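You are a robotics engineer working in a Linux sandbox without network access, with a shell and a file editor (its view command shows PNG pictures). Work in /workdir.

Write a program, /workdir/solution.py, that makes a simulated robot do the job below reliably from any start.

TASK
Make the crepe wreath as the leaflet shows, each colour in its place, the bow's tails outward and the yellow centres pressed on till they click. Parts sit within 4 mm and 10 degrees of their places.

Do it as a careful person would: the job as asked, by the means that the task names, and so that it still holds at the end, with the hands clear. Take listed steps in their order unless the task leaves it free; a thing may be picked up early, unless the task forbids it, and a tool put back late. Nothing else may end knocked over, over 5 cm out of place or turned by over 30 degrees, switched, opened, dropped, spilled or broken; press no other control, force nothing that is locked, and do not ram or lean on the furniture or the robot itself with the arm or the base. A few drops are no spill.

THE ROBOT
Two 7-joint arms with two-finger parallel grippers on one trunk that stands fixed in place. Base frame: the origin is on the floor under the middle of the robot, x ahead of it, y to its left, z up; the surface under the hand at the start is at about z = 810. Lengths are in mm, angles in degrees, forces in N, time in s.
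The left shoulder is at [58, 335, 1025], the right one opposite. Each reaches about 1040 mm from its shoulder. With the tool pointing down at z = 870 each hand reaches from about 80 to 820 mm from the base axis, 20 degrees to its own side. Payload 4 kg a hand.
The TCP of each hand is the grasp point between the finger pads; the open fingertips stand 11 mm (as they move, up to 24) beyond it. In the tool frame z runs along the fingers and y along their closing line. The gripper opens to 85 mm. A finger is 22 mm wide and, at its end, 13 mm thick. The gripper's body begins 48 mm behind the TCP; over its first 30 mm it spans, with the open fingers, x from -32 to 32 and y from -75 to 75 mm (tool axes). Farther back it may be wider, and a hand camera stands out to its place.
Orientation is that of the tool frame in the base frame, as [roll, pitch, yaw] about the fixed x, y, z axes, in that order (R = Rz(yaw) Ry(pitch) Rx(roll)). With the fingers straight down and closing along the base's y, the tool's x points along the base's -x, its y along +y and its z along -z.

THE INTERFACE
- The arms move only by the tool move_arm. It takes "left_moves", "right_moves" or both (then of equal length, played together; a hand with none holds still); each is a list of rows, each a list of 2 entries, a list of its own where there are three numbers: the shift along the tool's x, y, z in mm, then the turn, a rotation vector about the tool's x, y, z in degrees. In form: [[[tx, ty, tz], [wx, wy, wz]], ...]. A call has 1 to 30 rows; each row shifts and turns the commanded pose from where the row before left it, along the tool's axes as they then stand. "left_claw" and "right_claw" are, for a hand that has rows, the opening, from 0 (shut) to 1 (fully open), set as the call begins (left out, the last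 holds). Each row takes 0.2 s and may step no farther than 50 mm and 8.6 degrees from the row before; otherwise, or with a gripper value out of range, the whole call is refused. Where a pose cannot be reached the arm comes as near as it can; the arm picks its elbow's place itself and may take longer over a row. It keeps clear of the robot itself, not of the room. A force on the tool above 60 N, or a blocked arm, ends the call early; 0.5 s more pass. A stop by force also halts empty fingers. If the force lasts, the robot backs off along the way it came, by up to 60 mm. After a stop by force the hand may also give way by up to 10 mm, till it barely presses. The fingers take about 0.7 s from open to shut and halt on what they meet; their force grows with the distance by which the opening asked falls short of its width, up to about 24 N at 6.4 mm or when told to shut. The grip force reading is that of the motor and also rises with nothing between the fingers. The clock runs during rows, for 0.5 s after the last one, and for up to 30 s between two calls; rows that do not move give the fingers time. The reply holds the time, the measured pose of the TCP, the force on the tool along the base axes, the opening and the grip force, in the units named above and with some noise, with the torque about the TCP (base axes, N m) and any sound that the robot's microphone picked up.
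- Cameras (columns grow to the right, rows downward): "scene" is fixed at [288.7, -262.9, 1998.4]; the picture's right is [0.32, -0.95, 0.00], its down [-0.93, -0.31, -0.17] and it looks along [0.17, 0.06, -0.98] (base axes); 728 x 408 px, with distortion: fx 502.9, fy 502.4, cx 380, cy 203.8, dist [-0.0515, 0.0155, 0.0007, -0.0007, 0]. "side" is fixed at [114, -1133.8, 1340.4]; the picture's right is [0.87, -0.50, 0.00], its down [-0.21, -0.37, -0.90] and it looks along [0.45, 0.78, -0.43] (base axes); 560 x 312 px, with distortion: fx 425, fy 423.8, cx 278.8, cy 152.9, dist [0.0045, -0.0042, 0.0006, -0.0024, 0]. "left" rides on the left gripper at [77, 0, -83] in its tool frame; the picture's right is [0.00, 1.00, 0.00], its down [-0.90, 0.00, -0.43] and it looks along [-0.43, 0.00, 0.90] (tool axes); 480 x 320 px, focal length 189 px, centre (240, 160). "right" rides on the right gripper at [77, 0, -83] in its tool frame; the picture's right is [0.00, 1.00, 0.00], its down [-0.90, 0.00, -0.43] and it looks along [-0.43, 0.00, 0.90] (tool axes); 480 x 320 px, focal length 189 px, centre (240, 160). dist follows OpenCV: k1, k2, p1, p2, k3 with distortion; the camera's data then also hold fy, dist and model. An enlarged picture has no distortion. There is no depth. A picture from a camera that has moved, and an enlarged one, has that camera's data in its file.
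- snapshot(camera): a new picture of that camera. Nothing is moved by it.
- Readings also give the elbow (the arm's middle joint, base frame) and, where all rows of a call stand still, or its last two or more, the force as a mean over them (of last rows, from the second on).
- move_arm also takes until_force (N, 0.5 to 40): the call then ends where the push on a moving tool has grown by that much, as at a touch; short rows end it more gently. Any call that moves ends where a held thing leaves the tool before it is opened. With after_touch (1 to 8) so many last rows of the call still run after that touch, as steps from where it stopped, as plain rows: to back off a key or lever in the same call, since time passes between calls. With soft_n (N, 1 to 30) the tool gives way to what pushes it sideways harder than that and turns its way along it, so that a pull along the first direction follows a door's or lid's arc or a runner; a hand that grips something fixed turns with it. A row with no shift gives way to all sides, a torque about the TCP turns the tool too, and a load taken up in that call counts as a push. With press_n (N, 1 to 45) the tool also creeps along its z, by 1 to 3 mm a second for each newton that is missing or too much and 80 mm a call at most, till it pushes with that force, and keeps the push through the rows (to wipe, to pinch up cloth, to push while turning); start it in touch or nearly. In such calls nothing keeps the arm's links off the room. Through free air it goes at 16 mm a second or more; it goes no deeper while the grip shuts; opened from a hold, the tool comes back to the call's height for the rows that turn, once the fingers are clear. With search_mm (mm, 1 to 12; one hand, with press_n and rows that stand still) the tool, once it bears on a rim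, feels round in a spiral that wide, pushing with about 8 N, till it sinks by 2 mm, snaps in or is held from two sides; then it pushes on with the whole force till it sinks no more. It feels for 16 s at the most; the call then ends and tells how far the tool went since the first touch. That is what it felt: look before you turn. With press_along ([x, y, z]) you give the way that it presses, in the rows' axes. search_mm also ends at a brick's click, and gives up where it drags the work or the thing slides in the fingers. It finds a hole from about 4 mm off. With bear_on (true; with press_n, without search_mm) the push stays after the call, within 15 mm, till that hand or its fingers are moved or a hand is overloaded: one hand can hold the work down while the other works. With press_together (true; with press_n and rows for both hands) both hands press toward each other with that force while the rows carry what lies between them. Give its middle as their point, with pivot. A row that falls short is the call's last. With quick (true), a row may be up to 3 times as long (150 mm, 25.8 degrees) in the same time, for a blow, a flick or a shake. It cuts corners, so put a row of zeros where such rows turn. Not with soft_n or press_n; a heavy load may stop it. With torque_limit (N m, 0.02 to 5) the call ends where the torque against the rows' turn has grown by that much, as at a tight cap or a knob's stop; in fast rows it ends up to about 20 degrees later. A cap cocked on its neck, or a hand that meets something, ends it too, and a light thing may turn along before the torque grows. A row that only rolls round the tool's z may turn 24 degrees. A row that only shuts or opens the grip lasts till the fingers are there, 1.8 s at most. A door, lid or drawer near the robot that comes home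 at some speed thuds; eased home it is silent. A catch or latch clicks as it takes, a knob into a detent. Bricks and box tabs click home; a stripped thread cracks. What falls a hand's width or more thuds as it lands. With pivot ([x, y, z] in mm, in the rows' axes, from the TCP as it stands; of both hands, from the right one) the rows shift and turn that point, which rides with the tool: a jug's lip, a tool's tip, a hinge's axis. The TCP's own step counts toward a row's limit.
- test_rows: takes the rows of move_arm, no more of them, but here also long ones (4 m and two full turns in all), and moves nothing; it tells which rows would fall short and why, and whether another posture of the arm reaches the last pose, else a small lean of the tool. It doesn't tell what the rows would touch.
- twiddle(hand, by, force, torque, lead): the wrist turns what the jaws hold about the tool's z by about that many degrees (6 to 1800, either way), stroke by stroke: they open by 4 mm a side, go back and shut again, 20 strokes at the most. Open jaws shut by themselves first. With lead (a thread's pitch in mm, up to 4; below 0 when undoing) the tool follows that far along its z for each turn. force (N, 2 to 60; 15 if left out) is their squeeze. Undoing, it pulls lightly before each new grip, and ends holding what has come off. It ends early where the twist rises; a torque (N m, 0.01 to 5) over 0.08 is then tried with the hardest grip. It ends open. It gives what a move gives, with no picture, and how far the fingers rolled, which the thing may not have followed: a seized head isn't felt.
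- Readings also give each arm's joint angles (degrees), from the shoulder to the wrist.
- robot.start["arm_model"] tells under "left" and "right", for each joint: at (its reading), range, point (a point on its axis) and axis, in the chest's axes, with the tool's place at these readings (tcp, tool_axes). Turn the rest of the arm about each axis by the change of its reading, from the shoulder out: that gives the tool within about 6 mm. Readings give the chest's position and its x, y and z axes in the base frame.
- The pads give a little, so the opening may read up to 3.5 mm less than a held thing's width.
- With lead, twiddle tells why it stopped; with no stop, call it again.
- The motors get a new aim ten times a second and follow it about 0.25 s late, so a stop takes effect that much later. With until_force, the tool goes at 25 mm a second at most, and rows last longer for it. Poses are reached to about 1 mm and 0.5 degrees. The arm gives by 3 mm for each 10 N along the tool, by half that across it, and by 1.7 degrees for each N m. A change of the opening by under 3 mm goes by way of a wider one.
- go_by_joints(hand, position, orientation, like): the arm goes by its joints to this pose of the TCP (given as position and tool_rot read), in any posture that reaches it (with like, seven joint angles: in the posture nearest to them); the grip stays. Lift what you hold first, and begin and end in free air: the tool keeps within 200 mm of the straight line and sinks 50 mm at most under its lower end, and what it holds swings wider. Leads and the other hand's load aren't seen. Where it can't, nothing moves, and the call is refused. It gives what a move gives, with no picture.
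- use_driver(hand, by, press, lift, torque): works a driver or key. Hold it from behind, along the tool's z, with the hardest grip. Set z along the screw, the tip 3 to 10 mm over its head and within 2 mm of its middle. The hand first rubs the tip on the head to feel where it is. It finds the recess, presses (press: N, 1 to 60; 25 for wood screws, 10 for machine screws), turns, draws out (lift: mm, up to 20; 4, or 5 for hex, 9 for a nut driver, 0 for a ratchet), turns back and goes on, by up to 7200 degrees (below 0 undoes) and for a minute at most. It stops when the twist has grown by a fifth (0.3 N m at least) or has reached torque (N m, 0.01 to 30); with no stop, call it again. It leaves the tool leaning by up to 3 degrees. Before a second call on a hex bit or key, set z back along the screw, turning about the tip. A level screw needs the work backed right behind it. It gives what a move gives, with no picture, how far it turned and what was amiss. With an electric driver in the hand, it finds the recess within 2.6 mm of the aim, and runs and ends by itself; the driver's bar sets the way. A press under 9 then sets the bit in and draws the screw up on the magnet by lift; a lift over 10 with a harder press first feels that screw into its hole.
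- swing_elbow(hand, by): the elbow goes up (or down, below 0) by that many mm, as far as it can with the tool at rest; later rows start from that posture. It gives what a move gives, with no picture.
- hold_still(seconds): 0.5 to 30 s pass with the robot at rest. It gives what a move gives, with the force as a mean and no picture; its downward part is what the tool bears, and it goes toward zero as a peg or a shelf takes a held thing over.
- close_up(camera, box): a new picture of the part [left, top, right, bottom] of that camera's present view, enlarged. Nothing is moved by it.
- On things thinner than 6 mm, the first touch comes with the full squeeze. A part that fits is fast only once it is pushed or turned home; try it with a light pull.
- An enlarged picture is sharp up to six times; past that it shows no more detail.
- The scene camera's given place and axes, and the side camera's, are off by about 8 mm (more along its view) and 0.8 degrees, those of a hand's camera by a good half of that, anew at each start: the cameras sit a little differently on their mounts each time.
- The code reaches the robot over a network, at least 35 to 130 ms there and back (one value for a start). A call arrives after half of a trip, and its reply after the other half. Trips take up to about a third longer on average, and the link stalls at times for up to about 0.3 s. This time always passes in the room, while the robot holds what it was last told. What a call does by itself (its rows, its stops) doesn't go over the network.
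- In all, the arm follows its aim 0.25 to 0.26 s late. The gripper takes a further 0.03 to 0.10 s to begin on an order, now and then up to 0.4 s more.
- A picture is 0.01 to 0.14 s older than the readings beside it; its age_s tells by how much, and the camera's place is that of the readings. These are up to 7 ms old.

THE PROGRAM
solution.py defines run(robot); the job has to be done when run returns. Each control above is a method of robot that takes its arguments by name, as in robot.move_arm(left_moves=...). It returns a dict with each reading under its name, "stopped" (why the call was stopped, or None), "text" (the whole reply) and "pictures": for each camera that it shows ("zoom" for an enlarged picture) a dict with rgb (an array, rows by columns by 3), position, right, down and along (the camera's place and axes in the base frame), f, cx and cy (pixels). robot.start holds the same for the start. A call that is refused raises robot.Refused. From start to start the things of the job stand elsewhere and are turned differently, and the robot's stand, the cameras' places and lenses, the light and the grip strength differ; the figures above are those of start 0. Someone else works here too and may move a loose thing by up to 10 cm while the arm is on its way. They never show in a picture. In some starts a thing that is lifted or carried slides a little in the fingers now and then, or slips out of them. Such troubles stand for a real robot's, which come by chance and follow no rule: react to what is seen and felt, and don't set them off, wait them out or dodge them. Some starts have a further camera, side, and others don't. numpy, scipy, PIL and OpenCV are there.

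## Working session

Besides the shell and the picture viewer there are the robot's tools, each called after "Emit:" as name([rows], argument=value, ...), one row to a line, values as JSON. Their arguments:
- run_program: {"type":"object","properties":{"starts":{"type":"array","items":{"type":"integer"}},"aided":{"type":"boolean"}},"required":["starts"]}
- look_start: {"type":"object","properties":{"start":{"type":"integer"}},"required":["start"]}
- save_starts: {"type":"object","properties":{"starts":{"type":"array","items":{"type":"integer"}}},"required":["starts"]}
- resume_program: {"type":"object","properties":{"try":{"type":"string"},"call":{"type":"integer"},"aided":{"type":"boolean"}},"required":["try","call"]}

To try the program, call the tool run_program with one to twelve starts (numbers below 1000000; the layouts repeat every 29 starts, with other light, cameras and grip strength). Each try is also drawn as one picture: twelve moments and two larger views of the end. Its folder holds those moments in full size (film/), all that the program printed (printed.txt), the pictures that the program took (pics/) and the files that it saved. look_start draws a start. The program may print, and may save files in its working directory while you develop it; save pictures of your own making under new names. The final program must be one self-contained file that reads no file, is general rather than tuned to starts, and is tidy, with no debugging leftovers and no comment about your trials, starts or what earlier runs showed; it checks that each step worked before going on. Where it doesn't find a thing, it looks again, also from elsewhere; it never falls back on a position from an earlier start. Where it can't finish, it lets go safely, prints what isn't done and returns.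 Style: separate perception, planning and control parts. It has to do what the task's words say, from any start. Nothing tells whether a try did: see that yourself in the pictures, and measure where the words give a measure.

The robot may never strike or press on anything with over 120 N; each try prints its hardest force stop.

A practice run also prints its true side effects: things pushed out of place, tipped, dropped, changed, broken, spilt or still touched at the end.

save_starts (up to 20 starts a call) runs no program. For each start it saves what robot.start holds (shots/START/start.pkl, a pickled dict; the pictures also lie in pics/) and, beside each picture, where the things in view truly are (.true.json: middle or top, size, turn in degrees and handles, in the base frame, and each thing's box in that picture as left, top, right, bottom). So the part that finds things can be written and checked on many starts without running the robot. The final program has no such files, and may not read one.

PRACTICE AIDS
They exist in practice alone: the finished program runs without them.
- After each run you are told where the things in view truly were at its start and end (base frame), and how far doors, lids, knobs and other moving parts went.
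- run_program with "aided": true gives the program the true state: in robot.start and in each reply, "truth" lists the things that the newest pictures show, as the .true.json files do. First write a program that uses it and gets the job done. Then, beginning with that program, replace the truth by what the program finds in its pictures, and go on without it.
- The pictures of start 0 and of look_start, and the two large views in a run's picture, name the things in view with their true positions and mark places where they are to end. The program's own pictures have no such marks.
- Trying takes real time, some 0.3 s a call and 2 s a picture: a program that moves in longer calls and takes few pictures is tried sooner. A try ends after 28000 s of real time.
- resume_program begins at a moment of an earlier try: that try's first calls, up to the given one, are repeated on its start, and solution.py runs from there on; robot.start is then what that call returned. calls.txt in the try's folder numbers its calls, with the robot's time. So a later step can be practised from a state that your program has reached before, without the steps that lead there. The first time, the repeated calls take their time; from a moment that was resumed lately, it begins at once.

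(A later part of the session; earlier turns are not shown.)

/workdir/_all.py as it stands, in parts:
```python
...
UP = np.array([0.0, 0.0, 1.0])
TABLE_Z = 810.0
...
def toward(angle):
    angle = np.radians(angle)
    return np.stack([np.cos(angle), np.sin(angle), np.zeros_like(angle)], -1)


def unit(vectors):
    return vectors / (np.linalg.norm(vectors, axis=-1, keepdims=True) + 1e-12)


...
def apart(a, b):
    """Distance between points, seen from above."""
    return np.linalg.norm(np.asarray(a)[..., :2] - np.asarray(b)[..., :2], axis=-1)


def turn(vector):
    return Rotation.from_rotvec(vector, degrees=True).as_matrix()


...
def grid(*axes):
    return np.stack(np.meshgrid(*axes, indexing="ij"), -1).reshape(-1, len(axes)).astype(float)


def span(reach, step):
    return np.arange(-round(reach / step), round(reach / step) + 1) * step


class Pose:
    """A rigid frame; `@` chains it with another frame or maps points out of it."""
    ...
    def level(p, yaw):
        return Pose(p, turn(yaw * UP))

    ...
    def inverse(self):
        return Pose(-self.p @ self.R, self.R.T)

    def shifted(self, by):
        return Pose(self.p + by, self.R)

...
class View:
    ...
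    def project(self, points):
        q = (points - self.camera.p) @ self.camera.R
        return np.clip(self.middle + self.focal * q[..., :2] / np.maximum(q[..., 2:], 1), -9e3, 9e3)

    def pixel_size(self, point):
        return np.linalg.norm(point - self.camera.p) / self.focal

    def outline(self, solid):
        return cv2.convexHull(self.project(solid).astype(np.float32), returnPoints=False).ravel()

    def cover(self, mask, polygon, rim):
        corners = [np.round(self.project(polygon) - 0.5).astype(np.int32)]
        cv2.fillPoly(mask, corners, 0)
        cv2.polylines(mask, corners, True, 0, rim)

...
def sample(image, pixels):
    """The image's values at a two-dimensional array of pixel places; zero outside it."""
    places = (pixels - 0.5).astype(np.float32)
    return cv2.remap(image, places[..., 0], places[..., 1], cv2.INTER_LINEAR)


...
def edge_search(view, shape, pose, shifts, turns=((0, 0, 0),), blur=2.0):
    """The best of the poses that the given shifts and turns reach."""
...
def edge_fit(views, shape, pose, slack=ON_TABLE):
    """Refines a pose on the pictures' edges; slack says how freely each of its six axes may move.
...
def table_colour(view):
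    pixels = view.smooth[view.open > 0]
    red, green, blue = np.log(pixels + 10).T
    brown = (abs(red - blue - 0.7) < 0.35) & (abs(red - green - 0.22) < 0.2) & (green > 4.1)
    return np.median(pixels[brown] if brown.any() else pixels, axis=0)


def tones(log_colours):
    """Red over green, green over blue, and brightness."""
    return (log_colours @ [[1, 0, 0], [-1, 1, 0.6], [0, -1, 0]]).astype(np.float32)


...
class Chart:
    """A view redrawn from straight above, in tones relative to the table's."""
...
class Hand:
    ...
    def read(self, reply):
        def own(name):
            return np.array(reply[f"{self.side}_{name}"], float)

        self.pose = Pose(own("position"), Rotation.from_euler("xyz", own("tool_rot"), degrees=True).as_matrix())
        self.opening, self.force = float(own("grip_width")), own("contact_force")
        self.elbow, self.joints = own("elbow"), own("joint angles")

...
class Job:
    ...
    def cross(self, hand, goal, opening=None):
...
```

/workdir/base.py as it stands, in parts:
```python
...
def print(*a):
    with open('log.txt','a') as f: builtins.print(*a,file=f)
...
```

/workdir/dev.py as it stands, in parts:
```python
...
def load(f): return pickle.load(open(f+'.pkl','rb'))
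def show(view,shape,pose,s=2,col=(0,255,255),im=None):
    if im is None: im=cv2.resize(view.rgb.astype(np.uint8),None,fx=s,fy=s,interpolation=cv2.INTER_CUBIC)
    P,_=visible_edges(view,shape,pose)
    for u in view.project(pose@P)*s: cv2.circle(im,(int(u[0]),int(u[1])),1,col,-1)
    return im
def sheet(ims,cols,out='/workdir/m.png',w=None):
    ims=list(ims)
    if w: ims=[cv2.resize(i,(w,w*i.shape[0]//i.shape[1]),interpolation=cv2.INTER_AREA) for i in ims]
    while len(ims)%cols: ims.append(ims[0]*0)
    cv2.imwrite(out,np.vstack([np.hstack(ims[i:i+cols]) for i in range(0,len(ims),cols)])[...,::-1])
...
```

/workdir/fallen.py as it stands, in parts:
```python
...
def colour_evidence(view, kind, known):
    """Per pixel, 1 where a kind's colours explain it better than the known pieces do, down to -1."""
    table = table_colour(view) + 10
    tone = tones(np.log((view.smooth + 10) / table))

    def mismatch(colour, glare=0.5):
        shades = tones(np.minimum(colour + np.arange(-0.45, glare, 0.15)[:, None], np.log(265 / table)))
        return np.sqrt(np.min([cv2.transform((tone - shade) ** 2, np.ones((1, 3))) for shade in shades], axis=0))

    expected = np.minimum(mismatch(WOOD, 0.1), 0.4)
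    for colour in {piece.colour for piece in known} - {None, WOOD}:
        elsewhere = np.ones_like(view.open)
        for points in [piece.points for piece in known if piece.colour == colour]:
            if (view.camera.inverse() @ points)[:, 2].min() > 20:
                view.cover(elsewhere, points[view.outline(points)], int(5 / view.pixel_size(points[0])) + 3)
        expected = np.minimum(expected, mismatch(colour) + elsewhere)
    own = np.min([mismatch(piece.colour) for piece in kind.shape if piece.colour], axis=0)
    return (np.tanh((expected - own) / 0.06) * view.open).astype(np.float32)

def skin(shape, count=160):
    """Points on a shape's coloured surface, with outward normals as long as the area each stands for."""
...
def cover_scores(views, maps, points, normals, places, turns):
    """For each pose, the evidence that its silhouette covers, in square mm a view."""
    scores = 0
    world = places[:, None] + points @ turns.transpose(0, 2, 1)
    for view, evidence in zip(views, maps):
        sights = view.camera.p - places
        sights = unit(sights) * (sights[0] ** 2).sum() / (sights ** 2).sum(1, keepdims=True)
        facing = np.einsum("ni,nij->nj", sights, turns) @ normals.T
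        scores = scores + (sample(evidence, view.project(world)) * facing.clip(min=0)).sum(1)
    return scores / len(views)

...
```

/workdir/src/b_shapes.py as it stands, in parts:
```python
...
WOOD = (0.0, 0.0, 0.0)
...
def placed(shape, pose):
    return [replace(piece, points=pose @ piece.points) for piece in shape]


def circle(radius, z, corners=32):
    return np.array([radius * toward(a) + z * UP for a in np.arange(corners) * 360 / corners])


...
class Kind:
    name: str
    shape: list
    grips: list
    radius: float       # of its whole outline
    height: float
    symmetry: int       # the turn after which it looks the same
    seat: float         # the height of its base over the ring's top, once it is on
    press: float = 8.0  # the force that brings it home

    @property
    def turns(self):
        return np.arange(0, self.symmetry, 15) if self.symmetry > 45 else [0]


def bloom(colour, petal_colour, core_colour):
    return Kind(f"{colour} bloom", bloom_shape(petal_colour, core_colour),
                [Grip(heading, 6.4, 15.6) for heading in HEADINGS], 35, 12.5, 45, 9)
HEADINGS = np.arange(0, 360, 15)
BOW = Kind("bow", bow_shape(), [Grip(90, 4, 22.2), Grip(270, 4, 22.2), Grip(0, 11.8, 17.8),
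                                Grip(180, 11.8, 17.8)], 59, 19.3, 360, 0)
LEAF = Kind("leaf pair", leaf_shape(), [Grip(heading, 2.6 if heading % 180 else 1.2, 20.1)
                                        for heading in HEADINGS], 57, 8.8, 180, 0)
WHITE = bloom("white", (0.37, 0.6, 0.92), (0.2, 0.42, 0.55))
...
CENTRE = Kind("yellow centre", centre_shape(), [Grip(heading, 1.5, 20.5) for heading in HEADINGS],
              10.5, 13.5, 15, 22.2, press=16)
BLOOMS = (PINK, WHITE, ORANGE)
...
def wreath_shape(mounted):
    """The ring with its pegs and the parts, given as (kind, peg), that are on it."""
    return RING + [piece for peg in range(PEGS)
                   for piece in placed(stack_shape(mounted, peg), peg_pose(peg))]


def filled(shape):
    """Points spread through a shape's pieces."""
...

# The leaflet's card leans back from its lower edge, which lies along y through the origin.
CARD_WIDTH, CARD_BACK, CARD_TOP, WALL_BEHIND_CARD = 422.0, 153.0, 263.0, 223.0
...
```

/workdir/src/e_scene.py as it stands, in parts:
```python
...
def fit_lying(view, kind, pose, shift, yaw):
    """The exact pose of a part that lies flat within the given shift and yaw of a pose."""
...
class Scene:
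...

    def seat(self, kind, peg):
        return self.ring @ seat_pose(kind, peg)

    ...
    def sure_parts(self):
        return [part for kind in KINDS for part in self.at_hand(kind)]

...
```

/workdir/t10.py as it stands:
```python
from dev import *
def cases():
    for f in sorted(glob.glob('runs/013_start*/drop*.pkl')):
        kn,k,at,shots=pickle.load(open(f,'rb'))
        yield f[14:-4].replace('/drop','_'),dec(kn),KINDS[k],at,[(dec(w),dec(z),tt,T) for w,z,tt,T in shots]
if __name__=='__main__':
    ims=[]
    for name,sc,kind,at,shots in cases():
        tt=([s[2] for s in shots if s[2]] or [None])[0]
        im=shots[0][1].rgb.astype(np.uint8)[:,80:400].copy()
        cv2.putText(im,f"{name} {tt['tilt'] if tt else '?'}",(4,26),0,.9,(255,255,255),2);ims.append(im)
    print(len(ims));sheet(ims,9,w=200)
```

```bash
cd /workdir; rm -rf src_v2; cp -r src src_v2; cat > src/d_tumble.py <<'E'
# ---- Parts that have fallen, however they lie ------------------------------------------

def colour_evidence(view, kind, known):
    """Per pixel, 1 where a kind's colours explain it better than the known pieces do, down to -1."""
    table = table_colour(view) + 10
    tone = tones(np.log((view.smooth + 10) / table))

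    def mismatch(colour, glare=0.5):
        shades = tones(np.minimum(colour + np.arange(-0.45, glare, 0.15)[:, None], np.log(265 / table)))
        squares = [cv2.transform((tone - shade) ** 2, np.ones((1, 3))) for shade in shades]
        return np.sqrt(np.min(squares, axis=0))

    expected = np.minimum(mismatch(WOOD, 0.1), 0.4)
    for colour in {piece.colour for piece in known} - {None, WOOD}:
        elsewhere = np.ones_like(view.open)
        for points in [piece.points for piece in known if piece.colour == colour]:
            if (view.camera.inverse() @ points)[:, 2].min() > 20:
                view.cover(elsewhere, points[view.outline(points)], int(5 / view.pixel_size(points[0])) + 3)
        expected = np.minimum(expected, mismatch(colour) + elsewhere)
    own = np.min([mismatch(piece.colour) for piece in kind.shape if piece.colour], axis=0)
    return (np.tanh((expected - own) / 0.06) * view.open).astype(np.float32)


def find_strays(view, kind, known):
    """Points where the view shows about one part's worth of a kind's colours, likeliest first."""
    places = Chart(view, view.camera.p, 420, 15).places
    evidence = cv2.GaussianBlur(colour_evidence(view, kind, known), (0, 0), 0.8).clip(min=0)
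    evidence = sample(evidence, view.project(places))
    width = 2 * int(kind.radius / Chart.STEP) + 7
    disc = cv2.getStructuringElement(cv2.MORPH_ELLIPSE, (width, width))
    area = skin(kind.shape)[1][:, 2].clip(min=0).sum() / Chart.STEP ** 2
    amount = cv2.filter2D(evidence, -1, disc.astype(np.float32), borderType=cv2.BORDER_CONSTANT) / area
    density = cv2.GaussianBlur(evidence, (0, 0), width / 4)
    peaks = (density >= cv2.dilate(density, np.ones((9, 9)))) & (amount > 0.22) & (amount < 2.2)
    return places[peaks][np.argsort(abs(np.log(amount[peaks])))]


def cover_scores(views, maps, surface, places, turns):
    """For each pose of a surface, the evidence that its silhouettes take in."""
    points, normals = surface
    scores, world = 0, places[:, None] + points @ turns.transpose(0, 2, 1)
    for view, evidence in zip(views, maps):
        sights = view.camera.p - places
        sights /= np.linalg.norm(sights, axis=1, keepdims=True) ** 3
        facing = np.einsum("ni,nij->nj", sights, turns) @ normals.T
        scores = scores + (sample(evidence, view.project(world)) * facing.clip(min=0)).sum(1)
    return scores


def rough_poses(views, maps, kind, point, tracks=12, trials=60):
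    """Poses near a point whose silhouettes fit the evidence, best first, by a narrowing random search."""
    points, normals = skin(kind.shape)
    random, count = np.random.default_rng(0), 3000
    places = np.r_[point[:2], TABLE_Z + 25] + random.uniform(-24, 24, (count, 3))
    turns = (turn(random.normal(size=(count, 3)) * [1, 1, 0] * (70 if kind is CENTRE else 20))
             @ turn(random.uniform(0, 360, (count, 1)) * UP))
    for step in np.geomspace(5, 0.4, 14):
        if len(places) == tracks:
            noise = random.normal(size=(tracks * trials, 6)) * random.uniform(0.1, 1, (tracks * trials, 1))
            noise[::trials] = 0
            places = np.repeat(places, trials, 0) + step * noise[:, :3]
            turns = turn(step * 70 / kind.radius * noise[:, 3:]) @ np.repeat(turns, trials, 0)
        soft = [cv2.GaussianBlur(evidence, (0, 0), 0.6 * step / view.pixel_size(point))
                for view, evidence in zip(views, maps)]
        scores = cover_scores(views, soft, (points - kind.middle, normals), places, turns)
        best = scores.reshape(tracks, -1).argmax(1) + np.arange(tracks) * len(scores) // tracks
        best = best[np.argsort(-scores[best])]
        places, turns = places[best], turns[best]
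    return [Pose(place - axes @ kind.middle, axes) for place, axes in zip(places, turns)]


def tumbled(kind, pose, by):
    """The pose of a part after a turn about its own middle."""
    return pose @ Pose(kind.middle - turn(by) @ kind.middle, turn(by))


def fit_fallen(views, kind, known, point):
    """The pose of a part near a point, from views from several sides, and the share of its edges found."""
    def refine(pose):
        pose, shares = edge_fit(views, kind.shape, pose, np.array([5, 5, 5, 15, 15, 15]))
        return pose, np.mean(shares)

    def polish(pose):
        pose, share = refine(pose)
        alone = [edge_fit([view], kind.shape, pose, np.repeat([0.5, 0.01], 3))[1][0] for view in views]
        return pose, (share + np.mean(alone)) / 2

    rough = rough_poses(views, [colour_evidence(view, kind, known) for view in views], kind, point)[:4]
    if kind is LEAF:
        rough = [tumbled(kind, pose, (roll, 0, 0)) for pose in rough[:2] for roll in (-18, 0, 18)]
    starts = [tumbled(kind, pose, by) for pose in rough for by in ((0, 0, 0), *kind.tumbles)]
    fits = sorted(map(refine, starts), key=lambda fit: -fit[1])[:6]
    return max((polish(pose) for pose, _ in fits), key=lambda fit: fit[1])


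def looks_tumbled(view, kind, pose):
    """Whether a part, taken to stand upright on the table, is better seen as lying some other way."""
    def share(start):
        start = start.shifted((TABLE_Z - (start @ skin(kind.shape)[0])[:, 2].min()) * UP)
        start = edge_search(view, kind.shape, start, grid(span(6, 1), span(6, 1), [0]))
        return edge_fit([view], kind.shape, start, np.array([5, 5, 0.3, 2, 2, 15]))[1][0]

    return bool(max(share(tumbled(kind, pose, by)) for by in kind.tumbles) > share(pose) + 0.05)


E
python - <<'E'
import re
def sub(f,a,b,n=1):
    s=open(f).read();assert s.count(a)>=1,(f,a);open(f,'w').write(s.replace(a,b,n))
f='src/b_shapes.py'
sub(f,'''    press: float = 8.0  # the force that brings it home

    @property
''','''    press: float = 8.0  # the force that brings it home
    tumbles: tuple = ()     # turns that leave it at rest on the table, other than upright

    @property
    def middle(self):
        return self.height / 2 * UP

    @property
''')
sub(f,"for heading in HEADINGS], 57, 8.8, 180, 0)","for heading in HEADINGS], 57, 8.8, 180, 0, tumbles=((180, 0, 0),))")
sub(f,"10.5, 13.5, 15, 22.2, press=16)","10.5, 13.5, 15, 22.2, press=16, tumbles=((180, 0, 0), *90 * toward(HEADINGS[::3])))")
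sub(f,'''# The leaflet's card leans''','''def skin(shape, count=600):
    """Points on a shape's coloured surface, with outward normals as long as the area each stands for."""
    triangles = []
    for piece in shape:
        points = piece.points
        if piece.colour and piece.solid:
            hull = ConvexHull(points)
            for corners, plane in zip(points[hull.simplices], hull.equations):
                outward = np.cross(corners[1] - corners[0], corners[2] - corners[0]) @ plane[:3] > 0
                triangles.append(corners if outward else corners[::-1])
        elif piece.colour and piece.sharp:
            fan = [(points.mean(0), a, b) for a, b in zip(points, np.roll(points, 1, 0))]
            triangles += fan + [corners[::-1] for corners in fan]
    triangles = np.array(triangles)
    normals = np.cross(triangles[:, 1] - triangles[:, 0], triangles[:, 2] - triangles[:, 0]) / 2
    areas = np.cumsum(np.linalg.norm(normals, axis=1))
    chosen = np.searchsorted(areas, (np.arange(count) + 0.5) / count * areas[-1])
    weights = np.random.default_rng(0).dirichlet([1, 1, 1], count)
    return np.einsum("nk,nki->ni", weights, triangles[chosen]), unit(normals[chosen]) * areas[-1] / count


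# The leaflet's card leans''')
f='src/e_scene.py'
sub(f,'''    def seat(self, kind, peg):''','''    def pieces(self, without=None):
        """The pieces of everything that is known, in the base frame."""
        parts = [placed(part.kind.shape, part.pose) for part in self.sure_parts() if part is not without]
        return sum(parts, placed(wreath_shape(self.mounted), self.ring))

    def seat(self, kind, peg):''')
E
cat > t12.py <<'E'
from dev import *
from t10 import cases
import time
def middle(kind,pose): return pose@np.array([19.6 if kind is BOW else 0,0,kind.height/2])
out={}
for name,sc,kind,at,shots in cases():
    if kind.name[0] not in sys.argv[1]: continue
    tt=([s[2] for s in shots if s[2]] or [None])[-1];K=sc.pieces();t0=time.time()
    c=np.array(tt['centre']) if tt else np.r_[at[:2],820]
    S=[find_strays(s[0],kind,K) for s in shots]
    d=' '.join('%d/%d:%.0f'%(apart(q,c).argmin(),len(q),apart(q,c).min()) if len(q) else '-' for q in S)
    if not len(S[0]): print(name,kind.name[:6],d);continue
    g=S[0][apart(S[0],c).argmin()];vs=[s[1] for s in shots]
    p,sh=fit_fallen(vs,kind,K,g);t1=time.time()
    lt=''
    if kind.tumbles and middle(kind,p)[2]<824:
        q=Pose.level(np.r_[middle(kind,p)[:2],810],p.yaw);lt=[int(looks_tumbled(v,kind,fit_lying(v,kind,q,5,12)[0])) for v in vs]
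    out[name]=(p.p,p.R,sh)
    print(name,kind.name[:6],d,'| tilt',tt and tt['tilt'],'-> %.0f'%p.lean,np.round(middle(kind,p)-c,1) if tt else np.round(middle(kind,p)[2]),'sh %.2f'%sh,lt,'%.0fs'%(t1-t0),flush=True)
pickle.dump(out,open(f'fall_{sys.argv[1]}.pkl','wb'))
E
python -c "import dev"; (OMP_NUM_THREADS=1 python t12.py y > a.txt &  OMP_NUM_THREADS=1 python t12.py lbwop > b.txt; wait); cat a.txt b.txt
```

```text
19_3 yellow 0/1:40 0/1:35 0/1:39 | tilt None -> 147 819.0 sh 0.96 [0, 0, 0] 18s
19_4 yellow 0/2:4 1/2:3 0/2:3 | tilt 0 -> 2 [ 0.2 -0.  -0.8] sh 0.80 [0, 0, 0] 23s
19_5 yellow 2/3:25 2/3:25 2/3:24 | tilt None -> 78 823.0 sh 0.93 [1, 1, 1] 19s
2_6 yellow 0/1:20 0/1:25 0/1:20 | tilt None -> 14 818.0 sh 0.79 [0, 0, 0] 18s
2_7 yellow 1/2:6 0/2:6 0/2:7 | tilt 0 -> 3 [-1.1 -0.3  0.6] sh 0.86 [0, 0, 0] 18s
22_2 yellow 0/1:28 0/1:32 0/1:28 | tilt None -> 4 817.0 sh 0.93 [0, 0, 0] 18s
22_3 yellow 0/2:45 0/2:43 0/2:45 | tilt None -> 177 817.0 sh 0.89 [0, 1, 0] 17s
22_4 yellow 0/3:8 0/2:9 0/3:9 | tilt 6 -> 7 [-0.8  0.2  0.6] sh 0.98  20s
22_5 yellow 2/3:3 2/3:3 2/3:4 | tilt 0 -> 3 [-0.9 -0.7 -0.8] sh 0.86 [0, 0, 0] 21s
23_1 yellow 0/1:29 0/1:26 0/1:30 | tilt None -> 4 832.0 sh 0.94  12s
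23_2 yellow 0/1:2 0/1:4 0/1:3 | tilt 0 -> 41 [-0.7 -0.5  1.9] sh 0.77  16s
23_3 yellow 1/2:36 1/2:30 1/2:36 | tilt None -> 2 831.0 sh 0.87  12s
25_0 yellow 0/1:5 0/1:3 0/1:4 | tilt 0 -> 3 [ 0.6  0.2 -0.2] sh 0.86 [0, 0, 0] 13s
25_2 yellow 0/2:1 1/2:1 0/2:1 | tilt 88 -> 3 [-23.8 -25.8  -2.8] sh 0.91 [0, 0, 0] 14s
4_5 yellow 0/2:29 0/1:34 0/1:30 | tilt None -> 3 816.0 sh 0.87 [0, 0, 0] 12s
4_6 yellow 0/1:36 0/1:33 0/1:35 | tilt None -> 9 816.0 sh 0.87 [0, 0, 0] 14s
4_8 yellow 0/1:38 0/1:43 0/1:38 | tilt None -> 4 817.0 sh 0.92 [0, 0, 0] 15s
8_5 yellow 0/2:5 0/2:5 0/1:3 | tilt None -> 4 822.0 sh 0.93 [1, 1, 1] 14s
8_6 yellow 1/3:21 1/2:18 1/4:20 | tilt None -> 64 823.0 sh 0.87 [1, 1, 0] 17s
8_8 yellow 0/1:19 0/2:20 0/1:19 | tilt None -> 88 820.0 sh 0.96 [1, 1, 1] 17s
1_0 bow 0/1:11 0/1:10 0/1:10 | tilt 13 -> 14 [-1.4  0.1  0.3] sh 0.91  9s
1_1 leaf p 0/1:4 0/1:7 0/1:6 | tilt 0 -> 1 [-1.2  0.1 -1.1] sh 0.91 [0, 0, 0] 12s
1_3 leaf p 0/1:4 0/1:5 0/1:3 | tilt 9 -> 9 [-0.8  0.7 -0.3] sh 0.97 [0, 0, 0] 12s
11_0 leaf p 0/1:15 0/1:20 0/1:15 | tilt 16 -> 15 [ 0.5  0.6 -0.2] sh 0.98 [0, 0, 0] 10s
11_2 leaf p 0/1:11 0/1:16 0/1:10 | tilt 6 -> 6 [ 0.6 -0.  -0.9] sh 0.91  13s
11_5 orange 0/2:3 0/2:1 0/2:3 | tilt 16 -> 15 [ 0.9 -0.7 -0.3] sh 0.96  6s
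18_1 white  0/1:2 0/2:2 0/1:2 | tilt 23 -> 23 [-1.9  0.2  0.7] sh 0.98  8s
18_3 orange 0/3:4 0/3:1 0/2:4 | tilt 12 -> 12 [-0.4  0.1 -0.2] sh 0.96  7s
18_5 pink b 0/2:1 0/3:3 0/4:2 | tilt 27 -> 27 [-0.3  0.6 -0.3] sh 0.96  7s
19_0 pink b 0/1:6 0/2:6 0/1:6 | tilt 0 -> 0 [-0.6  0.4  0.6] sh 0.98  7s
19_1 white  0/1:1 0/2:3 0/1:3 | tilt 0 -> 1 [ 0.4 -0.1 -1.6] sh 0.99  7s
19_2 orange 0/1:2 0/1:3 0/1:2 | tilt 14 -> 13 [ 0.1  0.2 -0.4] sh 0.99  6s
2_0 bow 0/1:10 0/1:12 0/1:12 | tilt 7 -> 8 [-0.5 -0.5  0.2] sh 0.92  7s
2_4 white  0/3:3 0/5:3 0/3:4 | tilt 13 -> 12 [ 0.1 -0.1 -0.6] sh 0.98  7s
2_5 orange 0/4:4 0/3:2 0/2:3 | tilt 7 -> 7 [0.3 0.2 0.3] sh 0.99  6s
4_0 bow 0/1:15 0/1:12 0/1:13 | tilt 4 -> 4 [-0.3  0.1 -1. ] sh 0.90  7s
4_1 leaf p 0/1:2 0/1:4 0/1:3 | tilt 0 -> 1 [ 0.   0.6 -0.9] sh 0.98 [0, 0, 0] 10s
4_2 pink b 0/4:3 0/1:2 0/2:5 | tilt 0 -> 1 [-0.1 -0.1 -0. ] sh 0.98  6s
4_3 white  0/1:3 0/6:4 0/1:2 | tilt 0 -> 1 [-1.2  0.2  0.6] sh 0.99  6s
4_4 orange 0/2:4 0/2:4 0/2:3 | tilt 0 -> 0 [-0.6 -0.1  0. ] sh 0.99  6s
4_7 leaf p 0/1:13 0/1:11 0/1:12 | tilt 0 -> 1 [-0.9  0.6  0.7] sh 0.98 [0, 0, 0] 9s
7_0 leaf p 0/1:18 0/1:14 0/1:16 | tilt 170 -> 170 [-0.8 -0.3 -0.7] sh 0.97 [1, 0, 1] 8s
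7_1 leaf p 0/2:12 0/2:11 0/2:8 | tilt 0 -> 1 [-0.9 -0.3  0.1] sh 0.94  10s
7_2 leaf p 0/2:13 0/2:7 0/2:14 | tilt 51 -> 170 [-20.8 -28.1 -17. ] sh 0.94 [1, 1, 1] 9s
8_2 pink b 0/5:4 0/6:1 0/5:4 | tilt 0 -> 1 [0.5 0.  0.3] sh 0.98  6s
8_4 orange 1/3:0 0/5:5 0/3:2 | tilt 0 -> 1 [ 0.6 -0.  -0.5] sh 0.98  7s
```

```bash
cd /workdir; cat > t13.py <<'E'
from dev import *
from t10 import cases
F={**pickle.load(open('fall_y.pkl','rb')),**pickle.load(open('fall_lbwop.pkl','rb'))}
ims=[]
for name,sc,kind,at,shots in cases():
    if name not in F or not kind.tumbles: continue
    p=Pose(*F[name][:2]);m=p@kind.middle
    if m[2]>824: continue
    r=[]
    for s in shots:
        view=s[1];pose=fit_lying(view,kind,Pose.level(np.r_[m[:2],810],p.yaw),5,12)[0]
        def share(start):
            start = start.shifted((TABLE_Z - (start @ skin(kind.shape)[0])[:, 2].min()) * UP)
            start = edge_search(view, kind.shape, start, grid(span(6, 1), span(6, 1), [0]))
            for _ in range(2): start,(sh,)=edge_fit([view], kind.shape, start, np.array([5, 5, 3, 10, 10, 15]))
            return sh
        r.append('%.2f/%.2f'%(share(pose),max(share(tumbled(kind,pose,by)) for by in kind.tumbles)))
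    print(name,kind.name[:4],'%.0f'%p.lean,*r)
    if kind is CENTRE:
        v=shots[0][1];u=(v.project(m)).astype(int);im=show(v,kind.shape,p,2);im=cv2.getRectSubPix(im,(200,200),(float(u[0]*2),float(u[1]*2)));cv2.putText(im,name+' %.0f'%p.lean,(3,15),0,.6,(255,255,255));ims.append(im)
sheet(ims,8)
E
OMP_NUM_THREADS=1 python t13.py
```

```text
1_1 leaf 1 0.98/0.87 0.95/0.63 0.98/0.89
1_3 leaf 9 0.98/0.72 0.98/0.67 0.97/0.83
11_0 leaf 15 1.00/0.64 0.98/0.69 0.98/0.60
19_3 yell 147 0.96/0.92 0.92/0.89 0.92/0.88
19_4 yell 2 0.85/0.80 0.89/0.79 0.78/0.73
19_5 yell 78 0.71/0.79 0.75/0.96 0.71/0.91
2_6 yell 14 0.83/0.83 0.92/0.92 0.92/0.92
2_7 yell 3 0.98/0.86 0.92/0.85 0.98/0.78
22_2 yell 4 0.92/0.88 0.92/0.86 0.92/0.88
22_3 yell 177 1.00/1.00 0.79/0.92 1.00/1.00
22_5 yell 3 0.92/0.85 0.92/0.80 0.93/0.79
25_0 yell 3 0.88/0.78 0.97/0.87 0.93/0.79
25_2 yell 3 0.92/0.88 0.95/0.81 0.98/0.86
4_1 leaf 1 0.98/0.93 1.00/0.71 0.99/0.93
4_5 yell 3 0.88/0.92 0.83/0.88 0.92/0.92
4_6 yell 9 0.92/0.88 0.84/0.92 0.88/0.92
4_7 leaf 1 0.99/0.98 0.99/0.65 0.98/0.97
4_8 yell 4 0.96/0.83 0.88/0.88 0.92/0.92
7_0 leaf 170 0.65/0.96 0.97/0.98 0.69/0.96
7_2 leaf 170 0.78/0.94 0.94/0.94 0.79/0.96
8_5 yell 4 0.88/0.97 0.92/1.00 0.92/0.97
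8_6 yell 64 0.96/0.83 0.72/1.00 0.79/0.79
8_8 yell 88 0.71/1.00 0.83/0.91 0.58/1.00
```

View /workdir/m.png

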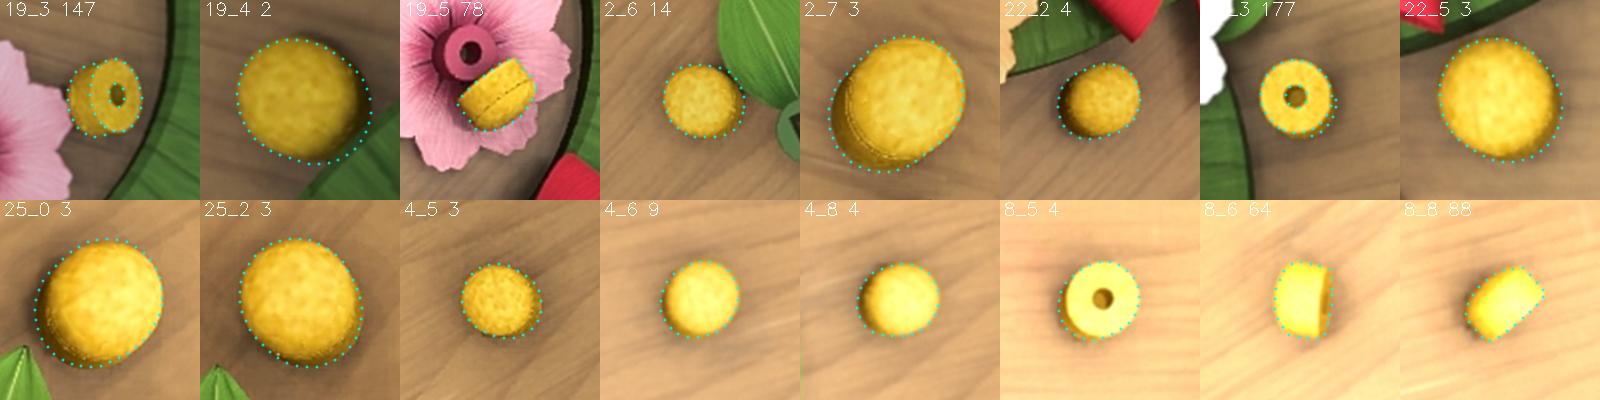

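```bash
cd /workdir; python - <<'E'
s=open('src/d_tumble.py').read()
a=s.index('def fit_fallen')
s=s[:a]+'''def hole_merit(view, kind, pose):
    """Where the pose turns a centre's underside to the view: a gain if its hole shows dark, else a loss."""
    if kind is not CENTRE or unit(view.camera.p - pose.p) @ pose.R[:, 2] > -0.3:
        return 0.0
    hole, base = (np.median(sample(view.smooth, view.project(pose @ circle(radius, 0))[None]).sum(2))
                  for radius in (1.5, 6.5))
    return 0.25 * np.tanh((0.85 - hole / (base + 1)) / 0.08)


def fit_freely(views, kind, pose, slack=(5, 5, 5, 15, 15, 15)):
    """Refines all six axes of a part's pose. Returns it with its merit: about the share of edges found."""
    pose, shares = edge_fit(views, kind.shape, pose, np.array(slack))
    return pose, np.mean(shares) + np.mean([hole_merit(view, kind, pose) for view in views])


def fit_fallen(views, kind, known, point):
    """The pose of a part near a point, from views from several sides, with its merit."""
    def polish(pose):
        pose, merit = fit_freely(views, kind, pose)
        alone = [fit_freely([view], kind, pose, np.repeat([0.5, 0.01], 3))[1] for view in views]
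        return pose, (merit + np.mean(alone)) / 2

    rough = rough_poses(views, [colour_evidence(view, kind, known) for view in views], kind, point)[:4]
    if kind is LEAF:
        rough = [tumbled(kind, pose, (roll, 0, 0)) for pose in rough[:2] for roll in (-18, 0, 18)]
    if kind is CENTRE:
        rough = [Pose(rough[0] @ kind.middle - kind.middle), rough[0]]
    starts = [tumbled(kind, pose, by) for pose in rough for by in ((0, 0, 0), *kind.tumbles)]
    fits = sorted((fit_freely(views, kind, start) for start in starts), key=lambda fit: -fit[1])
    return max((polish(pose) for pose, _ in fits[:8]), key=lambda fit: fit[1])


def looks_tumbled(view, kind, pose):
    """Whether a part, taken to stand upright on the table, is better seen as lying some other way."""
    def merit(start):
        start = start.shifted((TABLE_Z - (start @ filled(kind.shape))[:, 2].min()) * UP)
        start = edge_search(view, kind.shape, start, grid(span(6, 1), span(6, 1), [0]))
        return fit_freely([view], kind, start, (5, 5, 1, 5, 5, 15))[1]

    return bool(max(merit(tumbled(kind, pose, by)) for by in kind.tumbles) > merit(pose) + 0.1)


'''
s=s.replace("random.uniform(-24, 24, (count, 3))","random.uniform(-1, 1, (count, 3)) * [reach, reach, 24]").replace("random, count = np.random.default_rng(0), 3000","random, count, reach = np.random.default_rng(0), 3000, 9 + kind.radius / 4")
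open('src/d_tumble.py','w').write(s)
s=open('src/b_shapes.py').read()
s=s.replace("10.5, 13.5, 15, 22.2, press=16, tumbles=((180, 0, 0), *90 * toward(HEADINGS[::3])))","10.5, 13.5, 15, 22.2, press=16,\n              tumbles=((180, 0, 0), *90 * toward(HEADINGS[::3]), *145 * toward(HEADINGS[::4])))")
open('src/b_shapes.py','w').write(s)
E
python -c "import dev"; (OMP_NUM_THREADS=1 python t12.py y > a.txt &  OMP_NUM_THREADS=1 python t12.py l > b.txt; wait); cat a.txt b.txt | cut -d' ' -f1,2,6-
```

```text
19_3 yellow | tilt None -> 147 819.0 sh 1.20 [1, 1, 1] 18s
19_4 yellow | tilt 0 -> 2 [ 0.1 -0.  -0.7] sh 0.81 [0, 0, 0] 22s
19_5 yellow | tilt None -> 78 823.0 sh 0.91 [1, 1, 1] 19s
2_6 yellow | tilt None -> 8 816.0 sh 0.85 [0, 0, 0] 22s
2_7 yellow | tilt 0 -> 1 [-1.  -0.3  0.3] sh 0.86 [0, 0, 0] 18s
22_2 yellow | tilt None -> 6 817.0 sh 0.92 [0, 0, 0] 19s
22_3 yellow | tilt None -> 178 817.0 sh 1.18 [1, 1, 1] 14s
22_4 yellow | tilt 6 -> 6 [-0.8  0.2  0.7] sh 0.99  19s
22_5 yellow | tilt 0 -> 3 [-0.8 -0.7 -1. ] sh 0.85 [0, 0, 0] 19s
23_1 yellow | tilt None -> 3 832.0 sh 0.94  15s
23_2 yellow | tilt 0 -> 1 [ 1.  -0.2  0.2] sh 0.97  20s
23_3 yellow | tilt None -> 1 831.0 sh 0.83  18s
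25_0 yellow | tilt 0 -> 4 [ 0.6  0.2 -0.3] sh 0.83 [0, 0, 0] 20s
25_2 yellow | tilt 88 -> 87 [-0.1 -0.2  0. ] sh 0.89 [1, 1, 1] 18s
4_5 yellow | tilt None -> 4 816.0 sh 0.88 [0, 0, 0] 16s
4_6 yellow | tilt None -> 3 816.0 sh 0.89 [0, 0, 0] 17s
4_8 yellow | tilt None -> 2 817.0 sh 0.91 [0, 0, 0] 17s
8_5 yellow | tilt None -> 177 817.0 sh 1.23 [1, 1, 1] 18s
8_6 yellow | tilt None -> 85 821.0 sh 0.87 [0, 1, 0] 20s
8_8 yellow | tilt None -> 89 820.0 sh 0.97 [1, 1, 1] 20s
1_1 leaf 0/1:6 | tilt 0 -> 1 [-1.2  0.1 -1.1] sh 0.91 [0, 0, 0] 12s
1_3 leaf 0/1:3 | tilt 9 -> 9 [-0.8  0.7 -0.3] sh 0.97 [0, 0, 0] 12s
11_0 leaf 0/1:15 | tilt 16 -> 15 [ 0.5  0.6 -0.2] sh 0.98 [0, 0, 0] 11s
11_2 leaf 0/1:10 | tilt 6 -> 6 [ 0.6  0.  -0.9] sh 0.92  15s
4_1 leaf 0/1:3 | tilt 0 -> 1 [ 0.   0.6 -0.9] sh 0.98 [0, 0, 0] 11s
4_7 leaf 0/1:12 | tilt 0 -> 1 [-0.9  0.6  0.7] sh 0.98 [0, 0, 0] 11s
7_0 leaf 0/1:16 | tilt 170 -> 170 [-0.8 -0.3 -0.7] sh 0.97 [1, 0, 1] 12s
7_1 leaf 0/2:8 | tilt 0 -> 1 [-0.9 -0.3  0.1] sh 0.94  13s
7_2 leaf 0/2:14 | tilt 51 -> 170 [-20.8 -28.1 -17. ] sh 0.94 [1, 1, 1] 12s
```

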